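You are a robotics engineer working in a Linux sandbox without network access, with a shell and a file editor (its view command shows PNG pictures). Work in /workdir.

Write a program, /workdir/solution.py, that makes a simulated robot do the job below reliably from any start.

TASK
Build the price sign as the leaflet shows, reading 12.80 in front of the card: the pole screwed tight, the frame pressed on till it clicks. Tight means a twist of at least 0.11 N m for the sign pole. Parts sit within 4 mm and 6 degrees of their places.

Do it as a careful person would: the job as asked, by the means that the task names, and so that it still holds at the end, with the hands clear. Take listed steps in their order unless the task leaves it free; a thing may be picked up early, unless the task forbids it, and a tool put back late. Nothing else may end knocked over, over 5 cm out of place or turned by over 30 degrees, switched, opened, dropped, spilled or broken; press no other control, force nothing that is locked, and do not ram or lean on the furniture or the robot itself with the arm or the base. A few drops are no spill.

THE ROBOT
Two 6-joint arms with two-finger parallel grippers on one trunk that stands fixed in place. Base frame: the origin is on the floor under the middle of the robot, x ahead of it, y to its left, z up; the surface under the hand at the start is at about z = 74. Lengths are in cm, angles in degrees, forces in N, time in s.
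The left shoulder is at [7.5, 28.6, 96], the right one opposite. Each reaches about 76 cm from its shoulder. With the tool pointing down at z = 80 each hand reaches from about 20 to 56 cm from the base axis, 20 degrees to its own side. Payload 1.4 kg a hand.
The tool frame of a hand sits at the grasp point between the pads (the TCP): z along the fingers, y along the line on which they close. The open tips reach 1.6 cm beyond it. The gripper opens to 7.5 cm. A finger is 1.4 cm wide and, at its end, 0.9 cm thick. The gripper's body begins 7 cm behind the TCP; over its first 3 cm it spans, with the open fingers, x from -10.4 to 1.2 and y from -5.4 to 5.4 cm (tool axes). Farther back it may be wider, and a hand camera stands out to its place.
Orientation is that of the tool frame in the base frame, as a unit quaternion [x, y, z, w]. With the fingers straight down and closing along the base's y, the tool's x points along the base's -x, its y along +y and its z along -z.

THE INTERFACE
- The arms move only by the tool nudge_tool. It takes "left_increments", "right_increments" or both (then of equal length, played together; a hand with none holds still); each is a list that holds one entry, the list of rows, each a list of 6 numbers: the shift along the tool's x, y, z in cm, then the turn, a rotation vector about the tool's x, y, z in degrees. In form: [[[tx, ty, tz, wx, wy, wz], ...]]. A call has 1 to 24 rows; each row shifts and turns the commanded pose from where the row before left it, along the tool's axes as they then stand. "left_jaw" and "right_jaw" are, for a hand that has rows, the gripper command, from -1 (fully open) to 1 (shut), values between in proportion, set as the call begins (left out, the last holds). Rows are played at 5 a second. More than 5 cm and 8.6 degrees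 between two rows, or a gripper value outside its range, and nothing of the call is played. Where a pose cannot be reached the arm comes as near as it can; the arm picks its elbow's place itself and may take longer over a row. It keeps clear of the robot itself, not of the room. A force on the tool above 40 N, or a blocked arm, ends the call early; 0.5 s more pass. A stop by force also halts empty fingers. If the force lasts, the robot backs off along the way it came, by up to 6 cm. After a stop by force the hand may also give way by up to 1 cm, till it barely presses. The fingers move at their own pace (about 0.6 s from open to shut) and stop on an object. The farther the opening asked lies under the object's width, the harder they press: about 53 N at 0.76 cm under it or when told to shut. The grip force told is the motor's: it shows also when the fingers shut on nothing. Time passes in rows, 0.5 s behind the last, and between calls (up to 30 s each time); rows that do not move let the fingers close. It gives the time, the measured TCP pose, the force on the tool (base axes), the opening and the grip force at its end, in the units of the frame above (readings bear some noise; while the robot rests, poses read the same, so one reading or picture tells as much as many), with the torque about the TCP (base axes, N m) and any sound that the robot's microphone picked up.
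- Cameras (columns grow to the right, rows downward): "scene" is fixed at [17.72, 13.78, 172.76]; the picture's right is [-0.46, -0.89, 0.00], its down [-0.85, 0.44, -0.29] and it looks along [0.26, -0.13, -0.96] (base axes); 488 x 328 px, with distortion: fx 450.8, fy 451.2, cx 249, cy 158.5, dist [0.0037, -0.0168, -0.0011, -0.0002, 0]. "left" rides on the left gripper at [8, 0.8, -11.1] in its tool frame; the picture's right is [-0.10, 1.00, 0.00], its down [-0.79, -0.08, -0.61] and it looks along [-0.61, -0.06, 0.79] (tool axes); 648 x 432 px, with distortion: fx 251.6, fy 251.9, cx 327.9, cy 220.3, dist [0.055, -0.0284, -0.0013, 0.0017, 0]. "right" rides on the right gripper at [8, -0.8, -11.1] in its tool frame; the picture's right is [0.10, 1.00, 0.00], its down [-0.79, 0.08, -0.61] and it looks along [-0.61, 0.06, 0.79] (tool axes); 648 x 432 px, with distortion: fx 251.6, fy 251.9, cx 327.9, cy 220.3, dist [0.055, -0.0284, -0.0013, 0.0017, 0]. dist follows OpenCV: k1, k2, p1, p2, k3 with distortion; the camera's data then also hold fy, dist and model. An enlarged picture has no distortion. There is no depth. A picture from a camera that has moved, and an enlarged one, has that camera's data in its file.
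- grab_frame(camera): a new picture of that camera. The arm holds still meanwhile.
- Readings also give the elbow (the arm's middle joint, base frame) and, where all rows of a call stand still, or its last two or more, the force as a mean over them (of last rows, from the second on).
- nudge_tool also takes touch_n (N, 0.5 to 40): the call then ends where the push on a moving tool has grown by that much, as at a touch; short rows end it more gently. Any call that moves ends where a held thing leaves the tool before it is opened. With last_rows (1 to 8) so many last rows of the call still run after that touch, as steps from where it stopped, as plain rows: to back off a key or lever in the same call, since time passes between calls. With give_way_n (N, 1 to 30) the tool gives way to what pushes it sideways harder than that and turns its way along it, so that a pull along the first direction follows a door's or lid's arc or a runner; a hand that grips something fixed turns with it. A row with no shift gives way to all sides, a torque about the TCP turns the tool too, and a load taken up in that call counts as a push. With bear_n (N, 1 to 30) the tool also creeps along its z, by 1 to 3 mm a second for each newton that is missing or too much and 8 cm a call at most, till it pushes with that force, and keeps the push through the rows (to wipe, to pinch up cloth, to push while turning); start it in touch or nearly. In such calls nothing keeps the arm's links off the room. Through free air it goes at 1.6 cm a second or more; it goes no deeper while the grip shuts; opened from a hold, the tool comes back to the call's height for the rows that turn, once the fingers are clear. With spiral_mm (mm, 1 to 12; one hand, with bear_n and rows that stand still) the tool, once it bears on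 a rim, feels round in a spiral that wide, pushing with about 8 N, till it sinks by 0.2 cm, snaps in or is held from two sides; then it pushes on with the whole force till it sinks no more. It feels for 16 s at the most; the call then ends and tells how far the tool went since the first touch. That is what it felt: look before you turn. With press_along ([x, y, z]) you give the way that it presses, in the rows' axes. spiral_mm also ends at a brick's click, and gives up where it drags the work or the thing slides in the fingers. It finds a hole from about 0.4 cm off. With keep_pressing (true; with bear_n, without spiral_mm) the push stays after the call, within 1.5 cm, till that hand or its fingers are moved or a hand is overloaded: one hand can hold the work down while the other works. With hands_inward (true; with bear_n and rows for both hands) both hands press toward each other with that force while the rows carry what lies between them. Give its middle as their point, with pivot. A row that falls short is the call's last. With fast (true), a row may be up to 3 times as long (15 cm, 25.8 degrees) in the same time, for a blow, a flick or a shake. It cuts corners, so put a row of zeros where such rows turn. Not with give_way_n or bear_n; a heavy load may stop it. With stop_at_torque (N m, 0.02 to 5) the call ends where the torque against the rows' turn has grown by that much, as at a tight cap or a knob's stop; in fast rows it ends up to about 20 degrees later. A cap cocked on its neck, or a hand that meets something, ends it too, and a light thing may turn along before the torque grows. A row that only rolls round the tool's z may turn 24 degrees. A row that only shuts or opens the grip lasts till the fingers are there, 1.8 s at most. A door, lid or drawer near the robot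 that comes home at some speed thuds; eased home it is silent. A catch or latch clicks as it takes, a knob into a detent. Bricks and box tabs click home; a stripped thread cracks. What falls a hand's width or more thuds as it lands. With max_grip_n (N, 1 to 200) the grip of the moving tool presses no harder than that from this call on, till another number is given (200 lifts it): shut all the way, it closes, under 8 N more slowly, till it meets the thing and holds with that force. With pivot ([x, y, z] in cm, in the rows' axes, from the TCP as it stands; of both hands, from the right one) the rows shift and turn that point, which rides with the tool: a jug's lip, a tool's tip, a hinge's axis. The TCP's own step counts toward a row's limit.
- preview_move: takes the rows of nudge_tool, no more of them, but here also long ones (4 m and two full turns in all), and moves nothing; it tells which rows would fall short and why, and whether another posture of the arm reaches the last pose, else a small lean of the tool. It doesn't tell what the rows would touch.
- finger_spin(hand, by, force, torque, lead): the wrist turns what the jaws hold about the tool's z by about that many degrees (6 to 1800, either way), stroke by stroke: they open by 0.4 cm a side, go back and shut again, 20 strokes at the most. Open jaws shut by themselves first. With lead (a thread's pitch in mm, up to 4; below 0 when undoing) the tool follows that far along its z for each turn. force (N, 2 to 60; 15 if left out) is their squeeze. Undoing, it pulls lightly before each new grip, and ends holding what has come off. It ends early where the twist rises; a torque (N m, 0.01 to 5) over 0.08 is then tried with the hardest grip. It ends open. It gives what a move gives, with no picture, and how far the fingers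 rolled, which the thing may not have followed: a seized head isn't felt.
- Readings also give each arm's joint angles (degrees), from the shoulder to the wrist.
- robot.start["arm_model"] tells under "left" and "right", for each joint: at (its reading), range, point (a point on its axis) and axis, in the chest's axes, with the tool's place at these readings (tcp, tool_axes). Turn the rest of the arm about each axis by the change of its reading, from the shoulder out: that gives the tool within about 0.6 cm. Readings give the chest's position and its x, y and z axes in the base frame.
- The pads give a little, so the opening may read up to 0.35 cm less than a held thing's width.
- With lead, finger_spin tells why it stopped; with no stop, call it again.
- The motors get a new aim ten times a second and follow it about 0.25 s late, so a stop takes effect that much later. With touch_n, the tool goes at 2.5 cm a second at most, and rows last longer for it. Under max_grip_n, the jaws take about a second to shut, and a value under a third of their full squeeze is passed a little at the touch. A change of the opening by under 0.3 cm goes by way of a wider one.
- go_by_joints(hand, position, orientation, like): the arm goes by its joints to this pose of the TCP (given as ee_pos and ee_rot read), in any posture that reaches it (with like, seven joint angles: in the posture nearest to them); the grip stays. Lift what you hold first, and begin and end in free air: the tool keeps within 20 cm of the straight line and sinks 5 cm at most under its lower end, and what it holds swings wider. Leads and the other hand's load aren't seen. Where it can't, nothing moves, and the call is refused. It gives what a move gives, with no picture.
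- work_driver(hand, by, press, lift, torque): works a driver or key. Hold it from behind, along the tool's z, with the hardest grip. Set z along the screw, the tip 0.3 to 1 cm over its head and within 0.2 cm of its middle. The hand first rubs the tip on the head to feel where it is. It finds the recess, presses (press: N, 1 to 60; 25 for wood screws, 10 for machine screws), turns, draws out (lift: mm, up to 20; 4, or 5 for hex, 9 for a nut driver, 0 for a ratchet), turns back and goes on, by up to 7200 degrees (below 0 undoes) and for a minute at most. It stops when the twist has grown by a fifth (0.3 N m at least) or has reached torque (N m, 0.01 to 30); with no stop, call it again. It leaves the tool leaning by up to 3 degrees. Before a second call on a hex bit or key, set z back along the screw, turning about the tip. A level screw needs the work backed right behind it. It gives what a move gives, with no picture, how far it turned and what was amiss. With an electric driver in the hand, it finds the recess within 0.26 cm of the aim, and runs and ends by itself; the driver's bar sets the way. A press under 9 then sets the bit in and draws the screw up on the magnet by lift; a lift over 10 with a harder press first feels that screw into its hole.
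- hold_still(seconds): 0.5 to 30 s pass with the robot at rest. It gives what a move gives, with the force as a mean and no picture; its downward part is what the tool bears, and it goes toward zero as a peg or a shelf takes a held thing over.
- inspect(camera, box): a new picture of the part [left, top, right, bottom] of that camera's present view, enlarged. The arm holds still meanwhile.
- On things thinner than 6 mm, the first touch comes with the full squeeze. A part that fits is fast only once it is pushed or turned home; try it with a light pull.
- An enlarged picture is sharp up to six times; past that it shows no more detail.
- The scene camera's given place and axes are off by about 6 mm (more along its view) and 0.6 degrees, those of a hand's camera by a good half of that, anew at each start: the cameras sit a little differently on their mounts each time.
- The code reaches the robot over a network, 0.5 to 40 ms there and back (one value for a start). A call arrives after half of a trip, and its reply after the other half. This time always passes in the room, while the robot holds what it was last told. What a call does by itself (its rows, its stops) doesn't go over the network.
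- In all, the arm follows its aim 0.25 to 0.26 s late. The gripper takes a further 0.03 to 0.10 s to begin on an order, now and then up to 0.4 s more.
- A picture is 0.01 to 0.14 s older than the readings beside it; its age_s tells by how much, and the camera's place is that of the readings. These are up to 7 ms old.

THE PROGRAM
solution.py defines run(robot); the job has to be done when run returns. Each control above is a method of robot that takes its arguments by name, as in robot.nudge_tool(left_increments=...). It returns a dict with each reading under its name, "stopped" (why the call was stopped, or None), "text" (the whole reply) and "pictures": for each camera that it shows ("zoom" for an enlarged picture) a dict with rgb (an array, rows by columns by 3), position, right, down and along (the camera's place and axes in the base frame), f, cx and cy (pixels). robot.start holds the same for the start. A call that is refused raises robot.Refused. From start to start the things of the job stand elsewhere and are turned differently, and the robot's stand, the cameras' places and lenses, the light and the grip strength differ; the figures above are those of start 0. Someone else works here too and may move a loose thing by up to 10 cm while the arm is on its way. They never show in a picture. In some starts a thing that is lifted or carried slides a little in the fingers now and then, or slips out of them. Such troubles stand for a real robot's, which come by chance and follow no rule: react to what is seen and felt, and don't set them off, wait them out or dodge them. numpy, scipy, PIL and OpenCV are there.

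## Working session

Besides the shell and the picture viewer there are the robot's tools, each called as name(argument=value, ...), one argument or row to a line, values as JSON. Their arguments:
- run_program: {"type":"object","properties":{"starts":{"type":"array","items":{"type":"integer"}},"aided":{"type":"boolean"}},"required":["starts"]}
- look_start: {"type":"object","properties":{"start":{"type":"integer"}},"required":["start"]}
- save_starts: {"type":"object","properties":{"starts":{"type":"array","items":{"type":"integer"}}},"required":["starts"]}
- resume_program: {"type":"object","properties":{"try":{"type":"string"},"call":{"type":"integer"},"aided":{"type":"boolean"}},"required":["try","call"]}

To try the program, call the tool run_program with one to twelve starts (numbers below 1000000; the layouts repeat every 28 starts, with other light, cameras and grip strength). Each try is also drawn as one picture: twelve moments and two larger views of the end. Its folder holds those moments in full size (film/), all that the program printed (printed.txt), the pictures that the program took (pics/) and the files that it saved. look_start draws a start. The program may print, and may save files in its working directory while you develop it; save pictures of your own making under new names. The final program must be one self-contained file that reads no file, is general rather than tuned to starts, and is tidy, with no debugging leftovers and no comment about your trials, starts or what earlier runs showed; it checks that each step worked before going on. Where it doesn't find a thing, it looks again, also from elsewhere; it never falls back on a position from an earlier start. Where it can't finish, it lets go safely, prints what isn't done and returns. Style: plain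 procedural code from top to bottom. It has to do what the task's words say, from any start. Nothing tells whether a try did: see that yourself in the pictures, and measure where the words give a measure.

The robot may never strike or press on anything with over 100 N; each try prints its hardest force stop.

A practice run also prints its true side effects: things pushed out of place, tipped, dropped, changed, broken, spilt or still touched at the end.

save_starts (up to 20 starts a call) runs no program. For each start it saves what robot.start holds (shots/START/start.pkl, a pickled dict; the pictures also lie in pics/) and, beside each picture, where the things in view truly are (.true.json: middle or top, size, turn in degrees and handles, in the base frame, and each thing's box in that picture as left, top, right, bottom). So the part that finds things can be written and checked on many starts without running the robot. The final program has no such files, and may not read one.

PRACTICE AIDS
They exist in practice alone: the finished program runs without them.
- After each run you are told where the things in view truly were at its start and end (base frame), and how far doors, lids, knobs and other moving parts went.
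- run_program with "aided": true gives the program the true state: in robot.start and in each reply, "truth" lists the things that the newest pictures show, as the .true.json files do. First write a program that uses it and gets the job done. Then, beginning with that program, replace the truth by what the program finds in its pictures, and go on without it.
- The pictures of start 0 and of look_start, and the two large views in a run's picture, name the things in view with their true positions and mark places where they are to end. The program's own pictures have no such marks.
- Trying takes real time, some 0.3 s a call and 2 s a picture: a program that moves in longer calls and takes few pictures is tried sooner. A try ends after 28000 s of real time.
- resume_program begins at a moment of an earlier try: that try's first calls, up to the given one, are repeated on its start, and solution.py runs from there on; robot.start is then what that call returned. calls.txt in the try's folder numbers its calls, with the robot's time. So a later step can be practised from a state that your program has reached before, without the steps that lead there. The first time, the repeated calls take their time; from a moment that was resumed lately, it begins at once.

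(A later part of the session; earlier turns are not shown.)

```bash
cd /workdir; ls; wc -l src/*; ls dev; ls -d try* runs* 2>/dev/null | tail -20
```

```text
__pycache__
dev
pics
runs
shots
solution.py
src
src_v1
src_v2
start0
   76 src/a_geom.py
  103 src/b_model.py
  131 src/c_fit.py
   49 src/d_arm.py
   73 src/e_parts.py
  216 src/f_world.py
  156 src/g_move.py
  297 src/h_find.py
  225 src/i_steps.py
  304 src/j_job.py
   43 src/k_run.py
 1673 total
a.png
aid.py
b.png
base0.py
build.sh
bundle.py
c_fit_old.py
cal.pkl
ck.sh
ckdata.py
dbg.py
det.pkl
ev.py
glyphs.txt
hooks.py
lay.py
lg.sh
lib.py
m1.py
m10.py
m2.py
m3.py
m4.py
m5.py
m6.py
m7.py
m8.py
m9.py
m_left_0.png
m_left_1.png
m_left_2.png
m_right_0.png
m_right_1.png
m_right_2.png
m_scene_0.png
m_scene_1.png
m_scene_2.png
mo.py
mont.py
ms.py
rect.py
rf.sh
run.py
seg.sh
sol031.py
t1.py
t10.py
t11.py
t12.py
t13.py
t14.py
t2.py
t20.py
t21.py
t22.py
t23.py
t24.py
t25.py
t26.py
t27.py
t28.py
t29.py
t3.py
t30.py
t31.py
t32.py
t33.py
t34.py
t35.py
t36.py
t37.py
t38.py
t39.py
t4.py
t40.py
t5.py
t6.py
t7.py
t8.py
t9.py
runs
```

```bash
cd /workdir; cat dev/seg.sh dev/rf.sh dev/build.sh dev/ev.py dev/hooks.py dev/run.py
```

```text
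#!/bin/bash
# dev/seg.sh run start from to [exclude-regex] [width]
awk -v a=$3 -v b=$4 '{c=substr($1,2)+0} c>=a&&c<=b' /workdir/runs/$1_start$2/log.txt | grep -v -E -e "${5:-try |coarse}" | sed 's/^\[\([0-9]*\) [0-9]*\] */\1 /; s/tile[0-9]=[0-9.]* //g; s/ [0-9.]*s$//' | tr -s ' ' | sed 's/\[ /[/g; s/ \]/]/g; s/\([ =\[-]\)0\./\1./g' | cut -c1-${6:-120}
#!/bin/bash
# prints obs file for the call: dev/rf.sh run start call
awk -v a=$3 '{c=substr($1,2)+0} c==a && $3=="obs" {printf "runs/'$1'_start'$2'/o%03d.jpg\n",$4}' /workdir/runs/$1_start$2/log.txt | sort -u
#!/bin/bash
# usage: dev/build.sh [extra files...]  -> solution.py
cd /workdir; cat src/*.py "$@" > solution.py; python3 -m py_compile solution.py && wc -l solution.py
import sys,re,glob
for d in sorted(glob.glob('/workdir/runs/%s_start%s'%(sys.argv[1],sys.argv[2] if len(sys.argv)>2 else '*'))):
    out=[];pecks=0
    for l in open(d+'/log.txt'):
        m=re.match(r'\[(\d+) (\d+)\] +(.*)',l)
        if not m: out.append(l.strip()[:100]); continue
        c,t,x=m.groups(); x=re.sub(r' +',' ',x).replace('[ ','[').replace(' ]',']')
        v=[float(a) for a in re.findall(r'-?\d+\.\d*',x)]
        if x.startswith('above'):
            pecks+=1
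        elif x.startswith('GRIP'):
            if max(map(abs,v[1:4]))>.35 or max(map(abs,v[4:7]))>3.5 or v[0]<.6: out.append(f'@{c} grip {x.split(" 0.")[0][5:]} {v[0]} '+' '.join('%.1f'%a for a in v[1:]))
        elif x.startswith('TRUE') and (max(map(abs,v[:3]))>.45): out.append(f'@{c} '+x)
        elif x.startswith('STEP'):
            p=x.split(); n=p[1].replace('fit_sheet','s').replace('start_','').replace('_','')+(p[2] if len(p)>3 else '')
            if p[-1]=='None': continue
            if p[-1]!='True' or pecks>1: out.append(f'@{c} {n}'+('' if p[-1]=='True' else ':FAIL')+(f' x{pecks}' if pecks>1 else ''))
            pecks=0
        elif x.startswith('REFIT'):
            if v[1]>max(.62,v[0]+.09) and (max(map(abs,v[2:5]))>.35 or max(map(abs,v[5:8]))>3): out.append(f'@{c} refit {x.split()[1]} {v[1]} '+' '.join('%.1f'%a for a in v[2:]))
        elif re.match('MOVED|FIND|DROP|SQUAR|NOT ',x) or 'STOP' in x and 'torque' not in x or 'heard' in x and 'snap' not in x: out.append(f'@{c} '+x[:70])
        elif x.startswith('spot') and any(v[1:]): out.append('spot %d %d'%tuple(v[1:3]))
        elif x.startswith('twist'): out.append('tw %.2f'%v[0])
    print(d.split('start')[-1],'|','; '.join(out))


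# ---- dev hooks
import pickle, time, os, copy, traceback
np.set_printoptions(precision=2,suppress=True,linewidth=200)
exec_dbg=None
DEV={'n':0,'calls':0,'truth':{},'views':[],'log':None,'clock':0}
def say(*a):
    if DEV['log'] is None: DEV['log']=open('log.txt','a')
    print('[%d %.0f]'%(DEV['calls'],DEV['clock']),*a,file=DEV['log'],flush=True)
class Spy:
    def __init__(s,r): s.r=r; s.start=r.start; s.Refused=r.Refused; s.keep(r.start)
    def keep(s,x):
        if isinstance(x.get('truth'),list):
            for t in x['truth']: DEV['truth'][t['name']]=t
        DEV['clock']=x.get('clock',DEV['clock'])
    def __getattr__(s,n):
        def call(**k):
            x=getattr(s.r,n)(**k); DEV['calls']+=1; s.keep(x); DEV['last']=x
            opt={a:b for a,b in k.items() if 'increments' not in a and 'jaw' not in a}
            extra=[l for l in x['text'].split('\n') if l.strip() and not l.startswith(('left_','right_','chest','clock','truth','left joints allow','right joints allow','stops so far'))]
            if n not in('inspect','grab_frame') and extra: say(' ',n,opt,'|','STOP' if x.get('stopped') else '',' '.join(extra)[:300],[k for k in x if not k.startswith(('left_','right_','chest','clock','truth','left joints allow','right joints allow','text','stopped','pictures'))])
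            return x
        return call
_observe=observe
def observe(w,view,names,*a,**k):
    t=time.time(); m=_observe(w,view,names,*a,**k)
    if 'id' not in view: DEV['n']+=1; view['id']=DEV['n']; view['used']=[]
    view['used']+= [n for n in m if n not in view['used']]
    B=bodies_in(w,view,view['used']); cv2.imwrite('o%03d.jpg'%view['id'],overlay(view,B,len(view['used'])))
    allnames=list(view['used'])+[n for n in known(w) if n not in view['used']]
    if view['id']%1==0: pickle.dump({'rgb':view['rgb'],'f':view['f'],'centre':view['centre'],'size':view['size'],'camera':view['camera'],'cam':where(w,view['camera']),'match':m,'poses':{n:b[1] for n,b in zip(allnames,B)}},open('v%03d.pkl'%view['id'],'wb'))
    say('obs',view['id'],view['camera'][0],'f%.0f'%view['f'],' '.join('%s=%.2f'%(n.replace(' finger ','F').replace('left','l').replace('right','r').replace(' ',''),x) for n,x in m.items()),'%.1fs'%(time.time()-t))
    return m
def checkpoint(w,tag):
    pickle.dump(({k:v for k,v in w.items() if k!='robot'},DEV['calls']),open('ck_%s.pkl'%tag,'wb')); 
def restore(robot,path):
    w,DEV['calls']=pickle.load(open(path,'rb')); w['robot']=robot; note(w,robot.start); return w
def show(w,*names):
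    for n in names:
        T=where(w,n); say('   ',n,T[:3,3],'yaw %.1f'%yaw_of(T),'up',np.degrees(T[:2,2]))
def tell(*names):
    for n in names:
        t=DEV['truth'].get(n)
        if t: say('    TRUE',n,t['centre'],t['yaw'],t['tilt'],t['foot_top_z'])
def force(hand):
    x=DEV['last']; return x.get(hand+'_mean force',x.get(hand+'_force')),x.get(hand+'_wrist_torque')
def overlay(view, bodies, used, scale=1, gamma=0.7):
    im=(255*(view['rgb']/255.)**gamma).astype('u1')[:,:,::-1]
    im=cv2.resize(im,None,fx=scale,fy=scale,interpolation=cv2.INTER_CUBIC)
    cols=[(0,255,0),(0,0,255),(255,0,255),(255,128,0),(0,200,255)]
    for k in range(used):
        for u in edges_in_view(view,bodies,k)['uv']:
            cv2.circle(im,tuple(np.rint(((u+.5)*scale-.5)*8).astype(int).tolist()),6,cols[k%5],-1,cv2.LINE_AA,3)
    return im
def contact_sheet(path, ims, cols=2, W=None):
    if W: ims=[cv2.resize(i,None,fx=min(W/i.shape[1],W*0.675/i.shape[0]),fy=min(W/i.shape[1],W*0.675/i.shape[0]),interpolation=cv2.INTER_AREA) for i in ims]
    h=max(i.shape[0] for i in ims); w=max(i.shape[1] for i in ims)
    ims=[np.pad(i,((0,h-i.shape[0]),(0,w-i.shape[1]),(0,0))) for i in ims]
    while len(ims)%cols: ims.append(np.zeros_like(ims[0]))
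    cv2.imwrite(path,np.vstack([np.hstack(ims[i:i+cols]) for i in range(0,len(ims),cols)]))
def show_in(w,n,p):
    T=relative(w,n,p)[0]; say('    in',p,n,T[:3,3],turn_of(T[:3,:3]))
TN={'pole':('sign pole',5.25),'frame':('number frame',3.05),'card':('rice wine card',6),'tile 6':('number one tile',3.1),'tile 3':('number two tile',3.1),'tile 0':('number eight tile',3.1),'tile 4':('number zero tile',3.1)}
_measure_grip=measure_grip
def measure_grip(w,hand,name):
    before=apply(where(w,name),TN[name][1]*EZ); r=_measure_grip(w,hand,name); t=DEV['truth']
    if TN[name][0] in t and 'sign foot' in t:
        ref=np.array(t['sign foot']['centre'])-apply(where(w,'foot'),1.6*EZ)
        say('TRUE',name.replace(' ',''),np.array(t[TN[name][0]]['centre'])-ref-apply(where(w,name),TN[name][1]*EZ),'was',np.array(t[TN[name][0]]['centre'])-ref-before,t[TN[name][0]]['tilt'])
    return r

_run=run
def run(robot):
    try: _run(Spy(robot))
    except Exception: say(traceback.format_exc()); print(traceback.format_exc()[-600:])
```

```bash
cd /workdir; cat src/a_geom.py src/b_model.py src/d_arm.py src/e_parts.py
```

```text
import cv2
import numpy as np
from scipy.ndimage import gaussian_filter, gaussian_filter1d
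from scipy.spatial import ConvexHull
from scipy.spatial.transform import Rotation

EX, EY, EZ = np.eye(3)


# ---------------------------------------------------------------- poses (4 x 4, cm and degrees)

def pose(position=(0, 0, 0), rotation=np.eye(3)):
    T = np.eye(4)
    T[:3, :3] = rotation
    T[:3, 3] = position
    return T


def turn(vector):
    return Rotation.from_rotvec(np.radians(vector)).as_matrix()


def turn_of(matrix):
    return np.degrees(Rotation.from_matrix(matrix).as_rotvec())


def shift(x=0.0, y=0.0, z=0.0):
    return pose((x, y, z))


def spin(x=0.0, y=0.0, z=0.0):
    return pose(rotation=turn((x, y, z)))


def stand(x, y, z, yaw=0.0):
    return pose((x, y, z), turn((0, 0, yaw)))


def inv(T):
    return pose(-T[:3, :3].T @ T[:3, 3], T[:3, :3].T)


def nudged(T, six):
    """T shifted and turned along its own axes."""
    return T @ pose(six[:3], turn(six[3:6]))


def moved(T, six):
    """T shifted and turned about its origin along the outer axes."""
    return pose(T[:3, 3] + six[:3], turn(six[3:6]) @ T[:3, :3])


def between(A, B):
    """The six numbers for which moved(A, six) is B."""
    return np.r_[B[:3, 3] - A[:3, 3], turn_of(B[:3, :3] @ A[:3, :3].T)]


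def apply(T, points):
    return np.asarray(points, float) @ T[:3, :3].T + T[:3, 3]


def norm(v):
    return float(np.linalg.norm(v))


def wrap(angle):
    return (angle + 180.0) % 360.0 - 180.0


def yaw_of(T):
    return float(np.degrees(np.arctan2(T[1, 0], T[0, 0])))


def angle_between(a, b):
    return float(np.degrees(np.arctan2(norm(np.cross(a, b)), np.dot(a, b))))


# ---------------------------------------------------------------- shapes
# A shape holds edge samples (point, direction, the normals of the two faces that meet there, which
# side is lighter when both faces or one face show), upright cylinders, and convex solids that hide things.

def new_shape():
    return {"edges": np.zeros((0, 14)), "tubes": [], "solids": []}


def add_edge(shape, a, b, n1, n2, both=0, alone=0, step=0.25, margin=0.08):
    a, b = np.array(a, float), np.array(b, float)
    length = norm(b - a)
    count = max(2, int(round(length / step)))
    along = (b - a) / length
    at = np.linspace(margin, length - margin, 2 * count + 1)[1::2]
    rest = np.tile(np.r_[along, n1, n2, both, alone], (count, 1))
    shape["edges"] = np.vstack([shape["edges"], np.c_[a + at[:, None] * along, rest]])


def add_box(shape, low, high, tone=0, step=0.25, floor=True):
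    ends = np.array([low, high], float)
    axes = np.eye(3)
    for k in range(3):
        i, j = [(2, 1), (2, 0), (0, 1)][k]
        for si in (0, 1):
            for sj in (0, 1):
                if not floor and i == 2 and si == 0:
                    continue
                a = ends[0].copy()
                a[i], a[j] = ends[si, i], ends[sj, j]
                b = a.copy()
                b[k] = ends[1, k]
                add_edge(shape, a, b, axes[i] * (2 * si - 1), axes[j] * (2 * sj - 1), 0, -tone, step)
    shape["solids"].append((np.vstack([axes, -axes]), np.r_[ends[1], -ends[0]]))


def add_opening(shape, x, y, z, length, width, step=0.25):
    for s in (-1, 1):
        add_edge(shape, (x - length / 2, y + s * width / 2, z), (x + length / 2, y + s * width / 2, z),
                 EZ, -s * EY, -1, -1, step)
        add_edge(shape, (x + s * length / 2, y - width / 2, z), (x + s * length / 2, y + width / 2, z),
                 EZ, -s * EX, -1, -1, step / 2)


def add_ring(shape, radius, z, up, both=0, alone=0, step=0.25):
    t = np.linspace(0, 2 * np.pi, max(16, int(2 * np.pi * radius / step)), endpoint=False)
    out = np.c_[np.cos(t), np.sin(t), 0 * t]
    rest = np.tile([both, alone], (len(t), 1))
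    ring = np.c_[out * radius + z * EZ, np.cross(EZ, out), np.tile(up * EZ, (len(t), 1)), out, rest]
    shape["edges"] = np.vstack([shape["edges"], ring])


def add_cylinder(shape, radius, z0, z1, tone=0, step=0.25, top=True, floor=True):
    if top:
        add_ring(shape, radius, z1, 1, 0, -tone, step)
    if floor:
        add_ring(shape, radius, z0, -1, 0, -tone, step)
    shape["tubes"].append((radius, z0, z1, -tone, step))
    t = np.linspace(0, 2 * np.pi, 24, endpoint=False)
    sides = np.c_[np.cos(t), np.sin(t), 0 * t]
    shape["solids"].append((np.vstack([sides, EZ, -EZ]), np.r_[np.full(24, radius * 0.99), z1, -z0]))


def hull_solid(points):
    planes = np.unique(np.round(ConvexHull(points).equations, 6), axis=0)
    return planes[:, :3], -planes[:, 3]


def hidden(points, eye, solid, slack=0.03):
    """Which of the points the convex solid hides from the eye."""
    A, b = solid
    room = (b - slack) - points @ A.T
    rate = (eye - points) @ A.T
    rate[np.abs(rate) < 1e-9] = 1e-9
    t = room / rate
    enter = np.where(rate < 0, t, 0.0).max(axis=1)
    leave = np.where(rate > 0, t, 1.0).min(axis=1)
    return np.maximum(enter, 0.0) < np.minimum(leave, 1.0)


def shown_edges(shape, eye):
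    """Points, directions, outward vectors, expected contrast and weights of the edges that face the eye."""
    E = shape["edges"]
    sight = eye - E[:, :3]
    sight /= np.linalg.norm(sight, axis=1)[:, None]
    c1, c2 = (E[:, 6:9] * sight).sum(1), (E[:, 9:12] * sight).sum(1)
    both = (c1 > 0) & (c2 > 0)
    sign = np.where(both, E[:, 12], E[:, 13])
    out = np.where(E[:, 12:13] != 0, E[:, 9:12], E[:, 6:9] + E[:, 9:12])
    weight = np.where(both & (sign == 0), 0.5, 1.0)
    keep = ((c1 > 0) | (c2 > 0)) & ~(both & (sign == 0) & (np.minimum(c1, c2) < 0.08))
    rows = [np.c_[E[:, :6], out, sign, weight][keep]]
    for radius, z0, z1, alone, step in shape["tubes"]:
        far = norm(eye[:2])
        if far > radius * 1.05:
            z = np.linspace(z0, z1, 2 * max(2, int((z1 - z0) / step)) + 1)[1::2]
            for s in (-1, 1):
                t = np.arctan2(eye[1], eye[0]) + s * np.arccos(radius / far)
                side = np.array([np.cos(t), np.sin(t), 0.0])
                rest = np.tile(np.r_[EZ, side, alone, 1.0], (len(z), 1))
                rows.append(np.c_[side * radius + z[:, None] * EZ, rest])
    return np.vstack(rows)


# ---------------------------------------------------------------- the arms' geometry

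JOINTS = [0, 1, 3, 4, 5, 6]


def make_chain(model, chest):
    """The six joints of an arm in the base frame."""
    axes = np.array(model["axis"], float)[JOINTS] @ chest[:3, :3].T
    u, _, v = np.linalg.svd(np.array(model["tool_axes"], float).T)
    return {"axes": axes / np.linalg.norm(axes, axis=1)[:, None],
            "points": apply(chest, np.array(model["point"])[JOINTS]),
            "at": np.array(model["at"], float)[JOINTS], "range": np.array(model["range"], float)[JOINTS],
            "tool": chest @ pose(model["tcp"], u @ v)}


def forward(chain, q):
    """The tool's pose at joint angles q, with a point on each joint's axis and each axis."""
    turns = turn(chain["axes"] * (q - chain["at"])[:, None])
    R, t = np.eye(3), np.zeros(3)
    points, axes = np.zeros((6, 3)), np.zeros((6, 3))
    for i in range(6):
        p = chain["points"][i]
        points[i], axes[i] = R @ p + t, R @ chain["axes"][i]
        R = R @ turns[i]
        t = points[i] - R @ p
    return pose(t, R) @ chain["tool"], points, axes


def jacobian(T, points, axes):
    """Shift (cm) and turn (degrees) of the tool for each degree of each joint."""
    return np.vstack([np.radians(np.cross(axes, T[:3, 3] - points)).T, axes.T])


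def solve(chain, T, q, steps=40):
    """Joint angles within range that bring the tool nearest to T, and what is left (cm and degrees)."""
    scale = np.r_[1, 1, 1, 0.3, 0.3, 0.3]
    low, high = chain["range"].T
    q = np.clip(q, low, high)
    for _ in range(steps):
        now, points, axes = forward(chain, q)
        miss = between(now, T) * scale
        if norm(miss) < 0.003:
            break
        J = jacobian(now, points, axes) * scale[:, None]
        step = np.linalg.solve(J.T @ J + 2e-4 * np.eye(6), J.T @ miss)
        q = np.clip(q + step * min(1, 25 / np.abs(step).max()), low, high)
    return q, norm(between(forward(chain, q)[0], T) * scale)



# ---------------------------------------------------------------- the parts (X along, Y to the back, Z up)

TABLE = 74.0
FOOT_RADIUS, FOOT_TOP, BOSS_TOP, STUD_TOP = 6.0, 1.05, 2.0, 3.2
POLE_RADIUS, POLE_SHOULDER, POLE_TOP = 1.08, 9.02, 10.5
BAR_LOW, BAR_TOP, POCKET_FLOOR = 2.45, 4.5, 3.0
POCKETS, POCKET_Y, SLOT_Y = (-6.57, -2.67, 2.67, 6.57), -0.69, 0.9
TILE, CARD = (3.4, 0.6, 6.2), (16.4, 0.3, 12.0)
BOARD, RACK, EASEL = (12.0, 17.0, 1.2), (21.0, 10.4, 2.0), (18.5, 5.0, 2.5)
SLOTS = [(-7.8, -3.6), (-2.6, -3.6), (2.6, -3.6), (7.8, -3.6), (-5.2, 3.6), (0.0, 3.6), (5.2, 3.6)]


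def foot_shape():
    shape = new_shape()
    add_cylinder(shape, FOOT_RADIUS, 0, FOOT_TOP, -1)
    add_cylinder(shape, 1.6, FOOT_TOP, BOSS_TOP, floor=False)
    add_cylinder(shape, 0.38, BOSS_TOP, STUD_TOP - 0.1, 0, 0.15, top=False, floor=False)
    add_ring(shape, 0.3, STUD_TOP, 1, -1, -1, 0.1)
    return shape


def pole_shape():
    shape = new_shape()
    add_cylinder(shape, POLE_RADIUS, 0, POLE_SHOULDER, 0, 0.2)
    add_cylinder(shape, 0.5, POLE_SHOULDER, POLE_TOP - 0.1, 0, 0.15, top=False, floor=False)
    add_ring(shape, 0.5, POLE_SHOULDER, -1, 0, 0, 0.1)
    add_ring(shape, 0.37, POLE_TOP, 1, 0, 0, 0.1)
    return shape


def frame_shape():
    shape = new_shape()
    add_box(shape, (-8.8, -1.5, BAR_LOW), (8.8, 1.5, BAR_TOP), -1)
    add_box(shape, (-0.66, -0.99, BAR_TOP), (0.66, -0.4, 6.1), 0, 0.1, floor=False)
    add_cylinder(shape, 1.28, 0, BAR_LOW, top=False)
    for angle in range(0, 360, 15):
        out, along = turn((0, angle, 0))[:, [0, 2]].T
        dot = np.array([0, -1.04, 5.41]) + 0.51 * out
        add_edge(shape, dot - 0.06 * along, dot + 0.06 * along, -EY, out, -1, -1, margin=0)
    for x in POCKETS:
        add_opening(shape, x, POCKET_Y, BAR_TOP, 3.52, 0.68)
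    add_opening(shape, 0, SLOT_Y, BAR_TOP, 16.56, 0.38)
    return shape


def block_shape(size, tone=0, step=0.25):
    shape = new_shape()
    add_box(shape, (-size[0] / 2, -size[1] / 2, 0), (size[0] / 2, size[1] / 2, size[2]), tone, step)
    return shape


def finger_shape(side):
    """A finger's outline as its own hand's camera sees it, from the middle of its pad."""
    shape, mirror, toward = new_shape(), np.array([1, side, 1.0]), (0.6, 0, -0.8)
    tip, rim, heel, root = (0.66, 0, 1.52), (0.66, 0.27, 1.52), (-0.72, 0, 1.43), (-5.03, 0.16, -3.96)
    knee, back = (0.67, 0.74, -1.16), (0.69, 2.1, -4.46)
    for a, b, out, step in ((tip, rim, (0.8, 0, 0.6), 0.04), (tip, heel, -EY, 0.15), (heel, root, -EY, 0.3),
                            (rim, knee, EY, 0.15), (knee, back, EY, 0.25)):
        add_edge(shape, a * mirror, b * mirror, toward, out * mirror, 1, 1, step, 0.03)
    for corners in ([tip, rim, heel, (-0.72, 0.27, 1.43), knee, (0.67, 0, -1.16), (-2.8, 0, -1.16), (-2.8, 0.74, -1.16)],
                    [knee, (0.67, 0, -1.16), (-2.8, 0, -1.16), (-2.8, 0.74, -1.16),
                     (0.7, 0, -7), (0.7, 3.1, -7), (-7.5, 0, -7), (-7.5, 3.1, -7)]):
        normals, offsets = hull_solid(np.array(corners) * mirror)
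        shape["solids"].append((normals, offsets + 0.025))
    return shape


def palm_shape():
    shape = new_shape()
    shape["solids"].append((np.vstack([np.eye(3), -np.eye(3)]), np.array([1.2, 5.8, -6.3, 10.4, 5.8, 22])))
    return shape
```

```bash
cd /workdir; cat src/f_world.py src/g_move.py
```

```text
# ---------------------------------------------------------------- what the robot knows
# Arm bases, joint offsets, hands, cameras and things are nodes of a tree. Each has a pose in its parent's
# frame and six error numbers. One Kalman filter over all of them calibrates the arms while it finds the things.

HANDS = ("left", "right")
HAND_PARTS = [hand + part for hand in HANDS for part in ("", " finger -1", " finger 1")]
PLAY = np.array([0.1, 0.1, 0.1, 0.2, 0.2, 0.2])
FIXED = (0, 0, 0, 0, 0, 0)


def add_node(w, name, parent, T, spread, shape=None, axes=None):
    old = w["nodes"].get(name)
    if old is None:
        w["cov"] = np.pad(w["cov"], (0, 6))
    at = old["at"] if old else slice(len(w["cov"]) - 6, len(w["cov"]))
    w["nodes"][name] = {"parent": parent, "pose": T, "at": at, "shape": shape}
    w["cov"][at, :] = w["cov"][:, at] = 0
    loosen(w, name, spread, axes)


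def loosen(w, name, spread, axes=None):
    """Adds doubt along and about the node's own axes, or those of a pose in its parent's frame."""
    node = w["nodes"][name]
    root = np.diag(spread)
    if axes is not None:
        root = np.linalg.solve(twist_map(inv(axes) @ node["pose"]), root)
    w["cov"][node["at"], node["at"]] += root @ root.T


def twist_map(T):
    """Turns a nudge along T's own axes into a shift and turn about the base frame's origin."""
    R = T[:3, :3]
    return np.block([[R, np.radians(np.cross(T[:3, 3], R.T).T)], [np.zeros((3, 3)), R]])


def traced(w, name):
    """A node's pose in the base frame, and how each error number moves it."""
    if name is None:
        return np.eye(4), np.zeros((6, len(w["cov"])))
    node = w["nodes"][name]
    T, G = traced(w, node["parent"])
    if "offsets" in node:
        tool, points, axes = forward(node["chain"], node["q"] + node["offsets"])
        T = T @ node["pose"]
        axes = axes @ T[:3, :3].T
        G[:, node["at"]] = np.c_[np.radians(np.cross(apply(T, points), axes)), axes].T
        return T @ tool, G
    T = T @ node["pose"]
    G[:, node["at"]] = twist_map(T)
    return T, G


def lineage(w, name):
    """A node and all that it rides on."""
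    return [] if name is None else [name] + lineage(w, w["nodes"][name]["parent"])


def known(w):
    """All that has a shape and isn't lost."""
    return [name for name, node in w["nodes"].items()
            if node["shape"] and not any(w["nodes"][other].get("lost") for other in lineage(w, name))]


def things(w):
    return [name for name in known(w) if name not in HAND_PARTS]


def held_by(w, hand):
    return [name for name in things(w) if hand in lineage(w, name)]


def copy_of(w):
    return dict(w, nodes={name: dict(node) for name, node in w["nodes"].items()}, cov=w["cov"].copy())


def where(w, name):
    return traced(w, name)[0]


def relative(w, name, other):
    """A node's pose in another's frame, and how each error number nudges that pose."""
    (T, G), (U, H) = traced(w, name), traced(w, other)
    return inv(U) @ T, np.linalg.solve(twist_map(T), G - H)


def attach(w, name, parent, spread=FIXED):
    """From now on the thing rides on that parent."""
    node = w["nodes"][name]
    node["pose"], rate = relative(w, name, parent)
    F = np.eye(len(w["cov"]))
    F[node["at"]] = rate
    w["cov"], node["parent"] = F @ w["cov"] @ F.T, parent
    loosen(w, name, spread)


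def correct(w, change):
    for node in w["nodes"].values():
        if "offsets" in node:
            node["offsets"] = node["offsets"] + change[node["at"]]
        else:
            node["pose"] = nudged(node["pose"], change[node["at"]])


def insist(w, name, other, T, spread):
    """Takes in that a node lies at T in the other's frame, within that spread along its own axes."""
    now, rate = relative(w, name, other)
    miss = inv(now) @ T
    gain = w["cov"] @ rate.T @ np.linalg.inv(rate @ w["cov"] @ rate.T + np.diag(np.square(spread)))
    correct(w, gain @ np.r_[miss[:3, 3], turn_of(miss[:3, :3])])
    w["cov"] = w["cov"] - gain @ rate @ w["cov"]


def read_pose(reply, hand):
    return pose(reply[hand + "_ee_pos"], Rotation.from_quat(reply[hand + "_ee_rot"]).as_matrix())


def note(w, reply):
    """Takes in a reply's readings. A hand's play changes the more, the farther its joints have gone."""
    w["heard"] += str(reply.get("heard", ""))
    for hand in HANDS:
        joints, play = w["nodes"][hand + " joints"], w["nodes"][hand]
        q = solve(joints["chain"], read_pose(reply, hand), np.array(reply[hand + "_joint angles"])[JOINTS])[0]
        kept = np.exp(-np.abs(q - joints["q"]).max() / 50)
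        joints["q"] = q
        play["pose"] = nudged(np.eye(4), kept * between(np.eye(4), play["pose"]))
        w["cov"][play["at"], :] *= kept
        w["cov"][:, play["at"]] *= kept
        loosen(w, hand, PLAY * np.sqrt(1 - kept ** 2))
        w["gap"][hand] = reply[hand + "_finger_gap"]
        for side in (-1, 1):
            w["nodes"][f"{hand} finger {side}"]["pose"] = shift(y=side * w["gap"][hand] / 2)
    return reply


def rest(w, hand):
    """The arm's command is where the arm is, as at the start and after a stop."""
    joints = w["nodes"][hand + " joints"]
    w["arms"][hand] = {"aim": forward(joints["chain"], joints["q"])[0], "goal": joints["q"],
                       "slack": np.zeros(6), "push": np.zeros(3)}


def new_world(robot):
    start = robot.start
    w = {"robot": robot, "nodes": {}, "cov": np.zeros((0, 0)), "gap": {}, "lens": {}, "arms": {}, "heard": "",
         "failed": [], "stirred": False}
    chest = pose(start["chest position"], np.array(start["chest axes"], float).T)
    for hand in HANDS:
        chain = make_chain(start["arm_model"][hand], chest)
        root = shift(*chain["points"][0])
        add_node(w, hand + " base", None, root, (1.2, 1.2, 1.2, 0.8, 0.8, 0.8))
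        add_node(w, hand + " joints", hand + " base", inv(root), (1.8, 1.8, 1.8, 1.8, 1.8, 1.8))
        w["nodes"][hand + " joints"].update(chain=chain, q=chain["at"], offsets=np.zeros(6))
        add_node(w, hand, hand + " joints", np.eye(4), PLAY, palm_shape())
        w["lens"][hand] = make_view(start["pictures"][hand])
        mount = inv(read_pose(start, hand)) @ w["lens"][hand]["read"]
        add_node(w, hand + " camera", hand, mount, (0.25, 0.25, 0.45, 0.35, 0.35, 0.35))
        for side in (-1, 1):
            add_node(w, f"{hand} finger {side}", hand, np.eye(4), FIXED, finger_shape(side))
    w["lens"]["scene"] = make_view(start["pictures"]["scene"])
    add_node(w, "scene camera", None, w["lens"]["scene"]["read"], (0.6, 0.6, 1.2, 0.6, 0.6, 0.6))
    note(w, start)
    for hand in HANDS:
        rest(w, hand)
    return w


def fingers(hand):
    return [f"{hand} finger {side}" for side in (-1, 1)]


def take_view(w, camera, points=None, border=25):
    """With the arms at rest, a whole picture, or an enlarged one round these points."""
    if w["stirred"]:
        note(w, w["robot"].hold_still(seconds=0.5))
        w["stirred"] = False
    if points is None:
        view = make_view(w["robot"].grab_frame(camera=camera)["pictures"][camera])
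    else:
        lens = w["lens"][camera]
        uv = np.clip(project(lens, apply(inv(where(w, camera + " camera")), points)), 0, lens["size"])
        middle, size = (uv.max(0) + uv.min(0)) / 2, uv.max(0) - uv.min(0) + border
        size = lens["size"] * np.clip((size / lens["size"]).max(), 1 / 6, 1)
        low = np.clip(middle - size / 2, 0, lens["size"] - size)
        box = [int(v) for v in np.r_[low, low + size]]
        view = make_view(w["robot"].inspect(camera=camera, box=box)["pictures"]["zoom"])
    view["camera"] = camera + " camera"
    return view


def bodies_in(w, view, first=()):
    """All shapes with their poses in the camera's frame, the named ones first."""
    back = inv(where(w, view["camera"]))
    names = list(first) + [name for name in known(w) if name not in first]
    return [(w["nodes"][name]["shape"], back @ where(w, name)) for name in names]


def observe(w, view, names, least=0.4):
    """Fits the named things to the picture, and takes in those that match. Gives each one's match."""
    bodies = bodies_in(w, view, names)
    names = [name for k, name in enumerate(names) if edges_in_view(view, bodies, k)["weight"].sum() > 4]
    matches = {}
    while names:
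        rate = np.vstack([relative(w, name, view["camera"])[1] for name in names])
        noise = np.tile([0.015, 0.015, 0.015, 0.1, 0.1, 0.1], len(names))
        spread = np.linalg.cholesky(rate @ w["cov"] @ rate.T + np.diag(noise ** 2))
        z, cov, match, _ = fit(view, bodies_in(w, view, names), spread)
        matches.update(zip(names, match))
        if match.min() >= least:
            gain = np.linalg.solve(spread, rate @ w["cov"]).T
            correct(w, gain @ z)
            w["cov"] = w["cov"] - gain @ (np.eye(len(z)) - cov) @ gain.T
            break
        names = [name for name, share in zip(names, match) if share >= least]
    return matches


# ---------------------------------------------------------------- moving

STIFFNESS = np.array([80.0, 80, 80, 10, 10, 10])


def true_chain(w, hand):
    """The arm as calibrated so far: it turns joint readings into the hand's true pose."""
    joints = w["nodes"][hand + " joints"]
    chain, T = joints["chain"], where(w, hand + " base") @ joints["pose"]
    limits = chain["range"] + [[3, -3], [3, -3], [24, -3], [3, -3], [3, -3], [3, -3]]
    return {"axes": chain["axes"] @ T[:3, :3].T, "points": apply(T, chain["points"]), "range": limits,
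            "at": chain["at"] - joints["offsets"], "tool": T @ chain["tool"] @ w["nodes"][hand]["pose"]}


def joints_for(chain, T):
    """Joint readings for a pose of the hand, and by how much they miss it."""
    out = T[:3, 3] - 15 * T[:3, 2] - chain["points"][0]
    bearing = -np.degrees(np.arctan2(out[1], out[0]))
    return solve(chain, T, np.array([bearing, 25, 85, 45, 90, 0.0]))


def play(w, hand, path, pushes=None, jaw=None, **options):
    """Leads the hand through these joint readings. The soft joints are aimed beyond them by the slack that
    friction and sag take, and by what the pushes (N, base axes) bend them. Gives the last reply."""
    arm, chain = w["arms"][hand], w["nodes"][hand + " joints"]["chain"]
    pushes = np.zeros((len(path), 3)) if pushes is None else pushes
    aims = [arm["aim"]]
    for q, push in zip(path, pushes):
        bend = np.degrees(np.degrees(jacobian(*forward(chain, q))[:3].T @ push) / 100 / STIFFNESS)
        aims.append(forward(chain, q + arm["slack"] + bend)[0])
    rows = []
    for a, b in zip(aims, aims[1:]):
        way = between(a, b)
        count = int(max(norm(way[:3]) / 4.8, norm(way[3:]) / 8.4)) + 1
        steps = [moved(a, way * k / count) for k in range(count + 1)]
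        rows += [between(np.eye(4), inv(c) @ d).tolist() for c, d in zip(steps, steps[1:])]
    if jaw is not None:
        options[hand + "_jaw"] = float(np.clip(1 - jaw / 3.75, -1, 1))
    arm.update(aim=aims[-1], goal=path[-1], push=pushes[-1])
    w["stirred"] = True
    for k in range(0, len(rows), 24):
        reply = note(w, w["robot"].nudge_tool(**{hand + "_increments": [rows[k:k + 24]]}, **options))
        if reply["stopped"]:
            rest(w, hand)
            break
    return reply


def line(w, hand, T, step=1.0, push=(0, 0, 0), jaw=None, **options):
    """Straight to a pose, at so many cm (and four times as many degrees) a row."""
    chain, q, before = true_chain(w, hand), w["arms"][hand]["goal"], w["arms"][hand]["push"]
    now = forward(chain, q)[0]
    way, more = between(now, T), np.array(push) - before
    count = int(max(norm(way[:3]) / step, norm(way[3:]) / min(8, 4 * step), norm(more) / 3)) + 1
    shares = np.arange(1, count + 1) / count
    path = []
    for share in shares:
        q = solve(chain, moved(now, way * share), q)[0]
        path.append(q)
    return play(w, hand, path, before + shares[:, None] * more, jaw, **options)


def swing(w, hand, T, pace=1.0, jaw=None):
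    """To a pose by the joints, easing in and out."""
    chain, q0 = true_chain(w, hand), w["arms"][hand]["goal"]
    q1 = joints_for(chain, T)[0]
    w["arms"][hand]["slack"] *= 0.5
    for count in range(2, 200):
        t = np.linspace(0, 1, count + 1)
        path = q0 + (q1 - q0) * (0.6 * t + 0.4 * t * t * (3 - 2 * t))[:, None]
        poses = [forward(chain, q)[0] for q in path]
        steps = np.array([between(a, b) for a, b in zip(poses, poses[1:])])
        if max(np.linalg.norm(steps[:, :3], axis=1).max() / 4, np.linalg.norm(steps[:, 3:], axis=1).max() / 8) < pace:
            return play(w, hand, path[1:], None, jaw)


def settle(w, hand, T, within=0.08, tries=5):
    """In free air, takes up what friction and sag have left. Gives the distance that remains."""
    arm = w["arms"][hand]
    for _ in range(tries):
        miss = between(where(w, hand), T)
        if max(norm(miss[:3]), norm(miss[3:]) / 8) < within:
            break
        arm["slack"] = np.clip(arm["slack"] + arm["goal"] - w["nodes"][hand + " joints"]["q"], -3, 3)
        line(w, hand, T, 1.0, arm["push"])
    return norm(between(where(w, hand), T)[:3])


def set_jaw(w, hand, gap, **options):
    arm = w["arms"][hand]
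    return play(w, hand, [arm["goal"]] * 3, [arm["push"]] * 3, gap, **options)


def pointing(position, heading=0.0, lean=0.0):
    """A hand with its fingers down, leaning so many degrees toward the heading; its camera trails."""
    return stand(*position, heading) @ spin(y=-lean) @ spin(y=180)


def hand_balls(gap):
    """Balls (middle and radius, in the tool's frame) that cover fingers, palm, wrist and camera."""
    balls = [(x, side * (gap / 2 + r - 0.2), z, r) for side in (-1, 1) for x, z, r in
             ((0, 1, 0.7), (0, -0.5, 0.7), (0, -2.3, 0.9), (-0.4, -4.6, 1.4), (-3.3, -4.4, 1.4), (-5.8, -5, 1.3),
              (-1.4, 0, 0.7), (-3, -1.1, 0.8), (-4.6, -2.2, 0.95), (-6.2, -3.2, 1.05), (-7.8, -4.1, 1.15),
              (-9.3, -4.9, 1.2))]
    balls += [(x, y, -8.5, 1.6) for x in (-0.3, -3, -6, -8.9) for y in (-4, -1.3, 1.3, 4)]
    balls += [(-4.4, 0, -13, 4), (-4.4, 0, -19, 4), (8.7, 0, -11.9, 2.4), (5.5, 0, -12, 1.5), (2.5, 0, -12, 1.5)]
    return np.array(balls, float)


def obstacles(w, skip=()):
    """The solids of the table, the robot's beam and all things that no hand holds."""
    solids = [(np.array([EZ]), np.array([TABLE])), (np.array([EX, EZ, -EZ]), np.array([15.0, 92.5, -87.0]))]
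    for name, node in w["nodes"].items():
        if node["shape"] and name not in skip and lineage(w, name)[-1] not in ("left base", "right base"):
            T = where(w, name)
            solids += [(A @ T[:3, :3].T, b + A @ T[:3, :3].T @ T[:3, 3]) for A, b in node["shape"]["solids"]]
    return solids


def clearance(solids, T, balls):
    middles = apply(T, balls[:, :3])
    return min(((middles @ A.T - b).max(1) - balls[:, 3]).min() for A, b in solids)


def strain(chain, T):
    """0 for an easy posture, growing toward the joints' limits, and large beyond reach."""
    q, miss = joints_for(chain, T)
    room = np.minimum(q - chain["range"][:, 0], chain["range"][:, 1] - q)
    return 20 * miss + np.sum(np.maximum(1 - room / [10, 10, 20, 8, 10, 8], 0) ** 2)


def travel(w, hand, T, jaw=None):
    """Through free air to a pose, by way of higher ones where something is in the way."""
    chain, solids, now = true_chain(w, hand), obstacles(w), where(w, hand)
    balls = hand_balls(max(w["gap"][hand], jaw or 0))
    for name in held_by(w, hand):
        points = apply(relative(w, name, hand)[0], w["nodes"][name]["shape"]["edges"][::3, :3])
        balls = np.vstack([balls, np.c_[points, np.full(len(points), 0.1)]])
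    enough = min(2.0, clearance(solids, now, balls) - 0.3, clearance(solids, T, balls) - 0.3)
    best = (-np.inf, [T])
    for height in (0, 86, 89, 92, 95, 98, 101, 104):
        stops = [shift(z=height - U[2, 3]) @ U for U in (now, T) if U[2, 3] < height - 0.5] + [T]
        qs = [w["arms"][hand]["goal"]] + [joints_for(chain, U)[0] for U in stops]
        room = min(clearance(solids, forward(chain, a + (b - a) * t)[0], balls)
                   for a, b in zip(qs, qs[1:]) for t in np.linspace(0, 1, int(np.abs(b - a).max() / 3) + 2))
        if room > best[0] + 0.1:
            best = (room, stops)
        if room >= enough:
            break
    for U in best[1]:
        swing(w, hand, U, 0.6 if held_by(w, hand) else 1.0, jaw)
    if np.abs(w["nodes"][hand + " joints"]["q"] - w["arms"][hand]["goal"]).max() > 3.5:
        rest(w, hand)
        swing(w, hand, T, 0.5)
```

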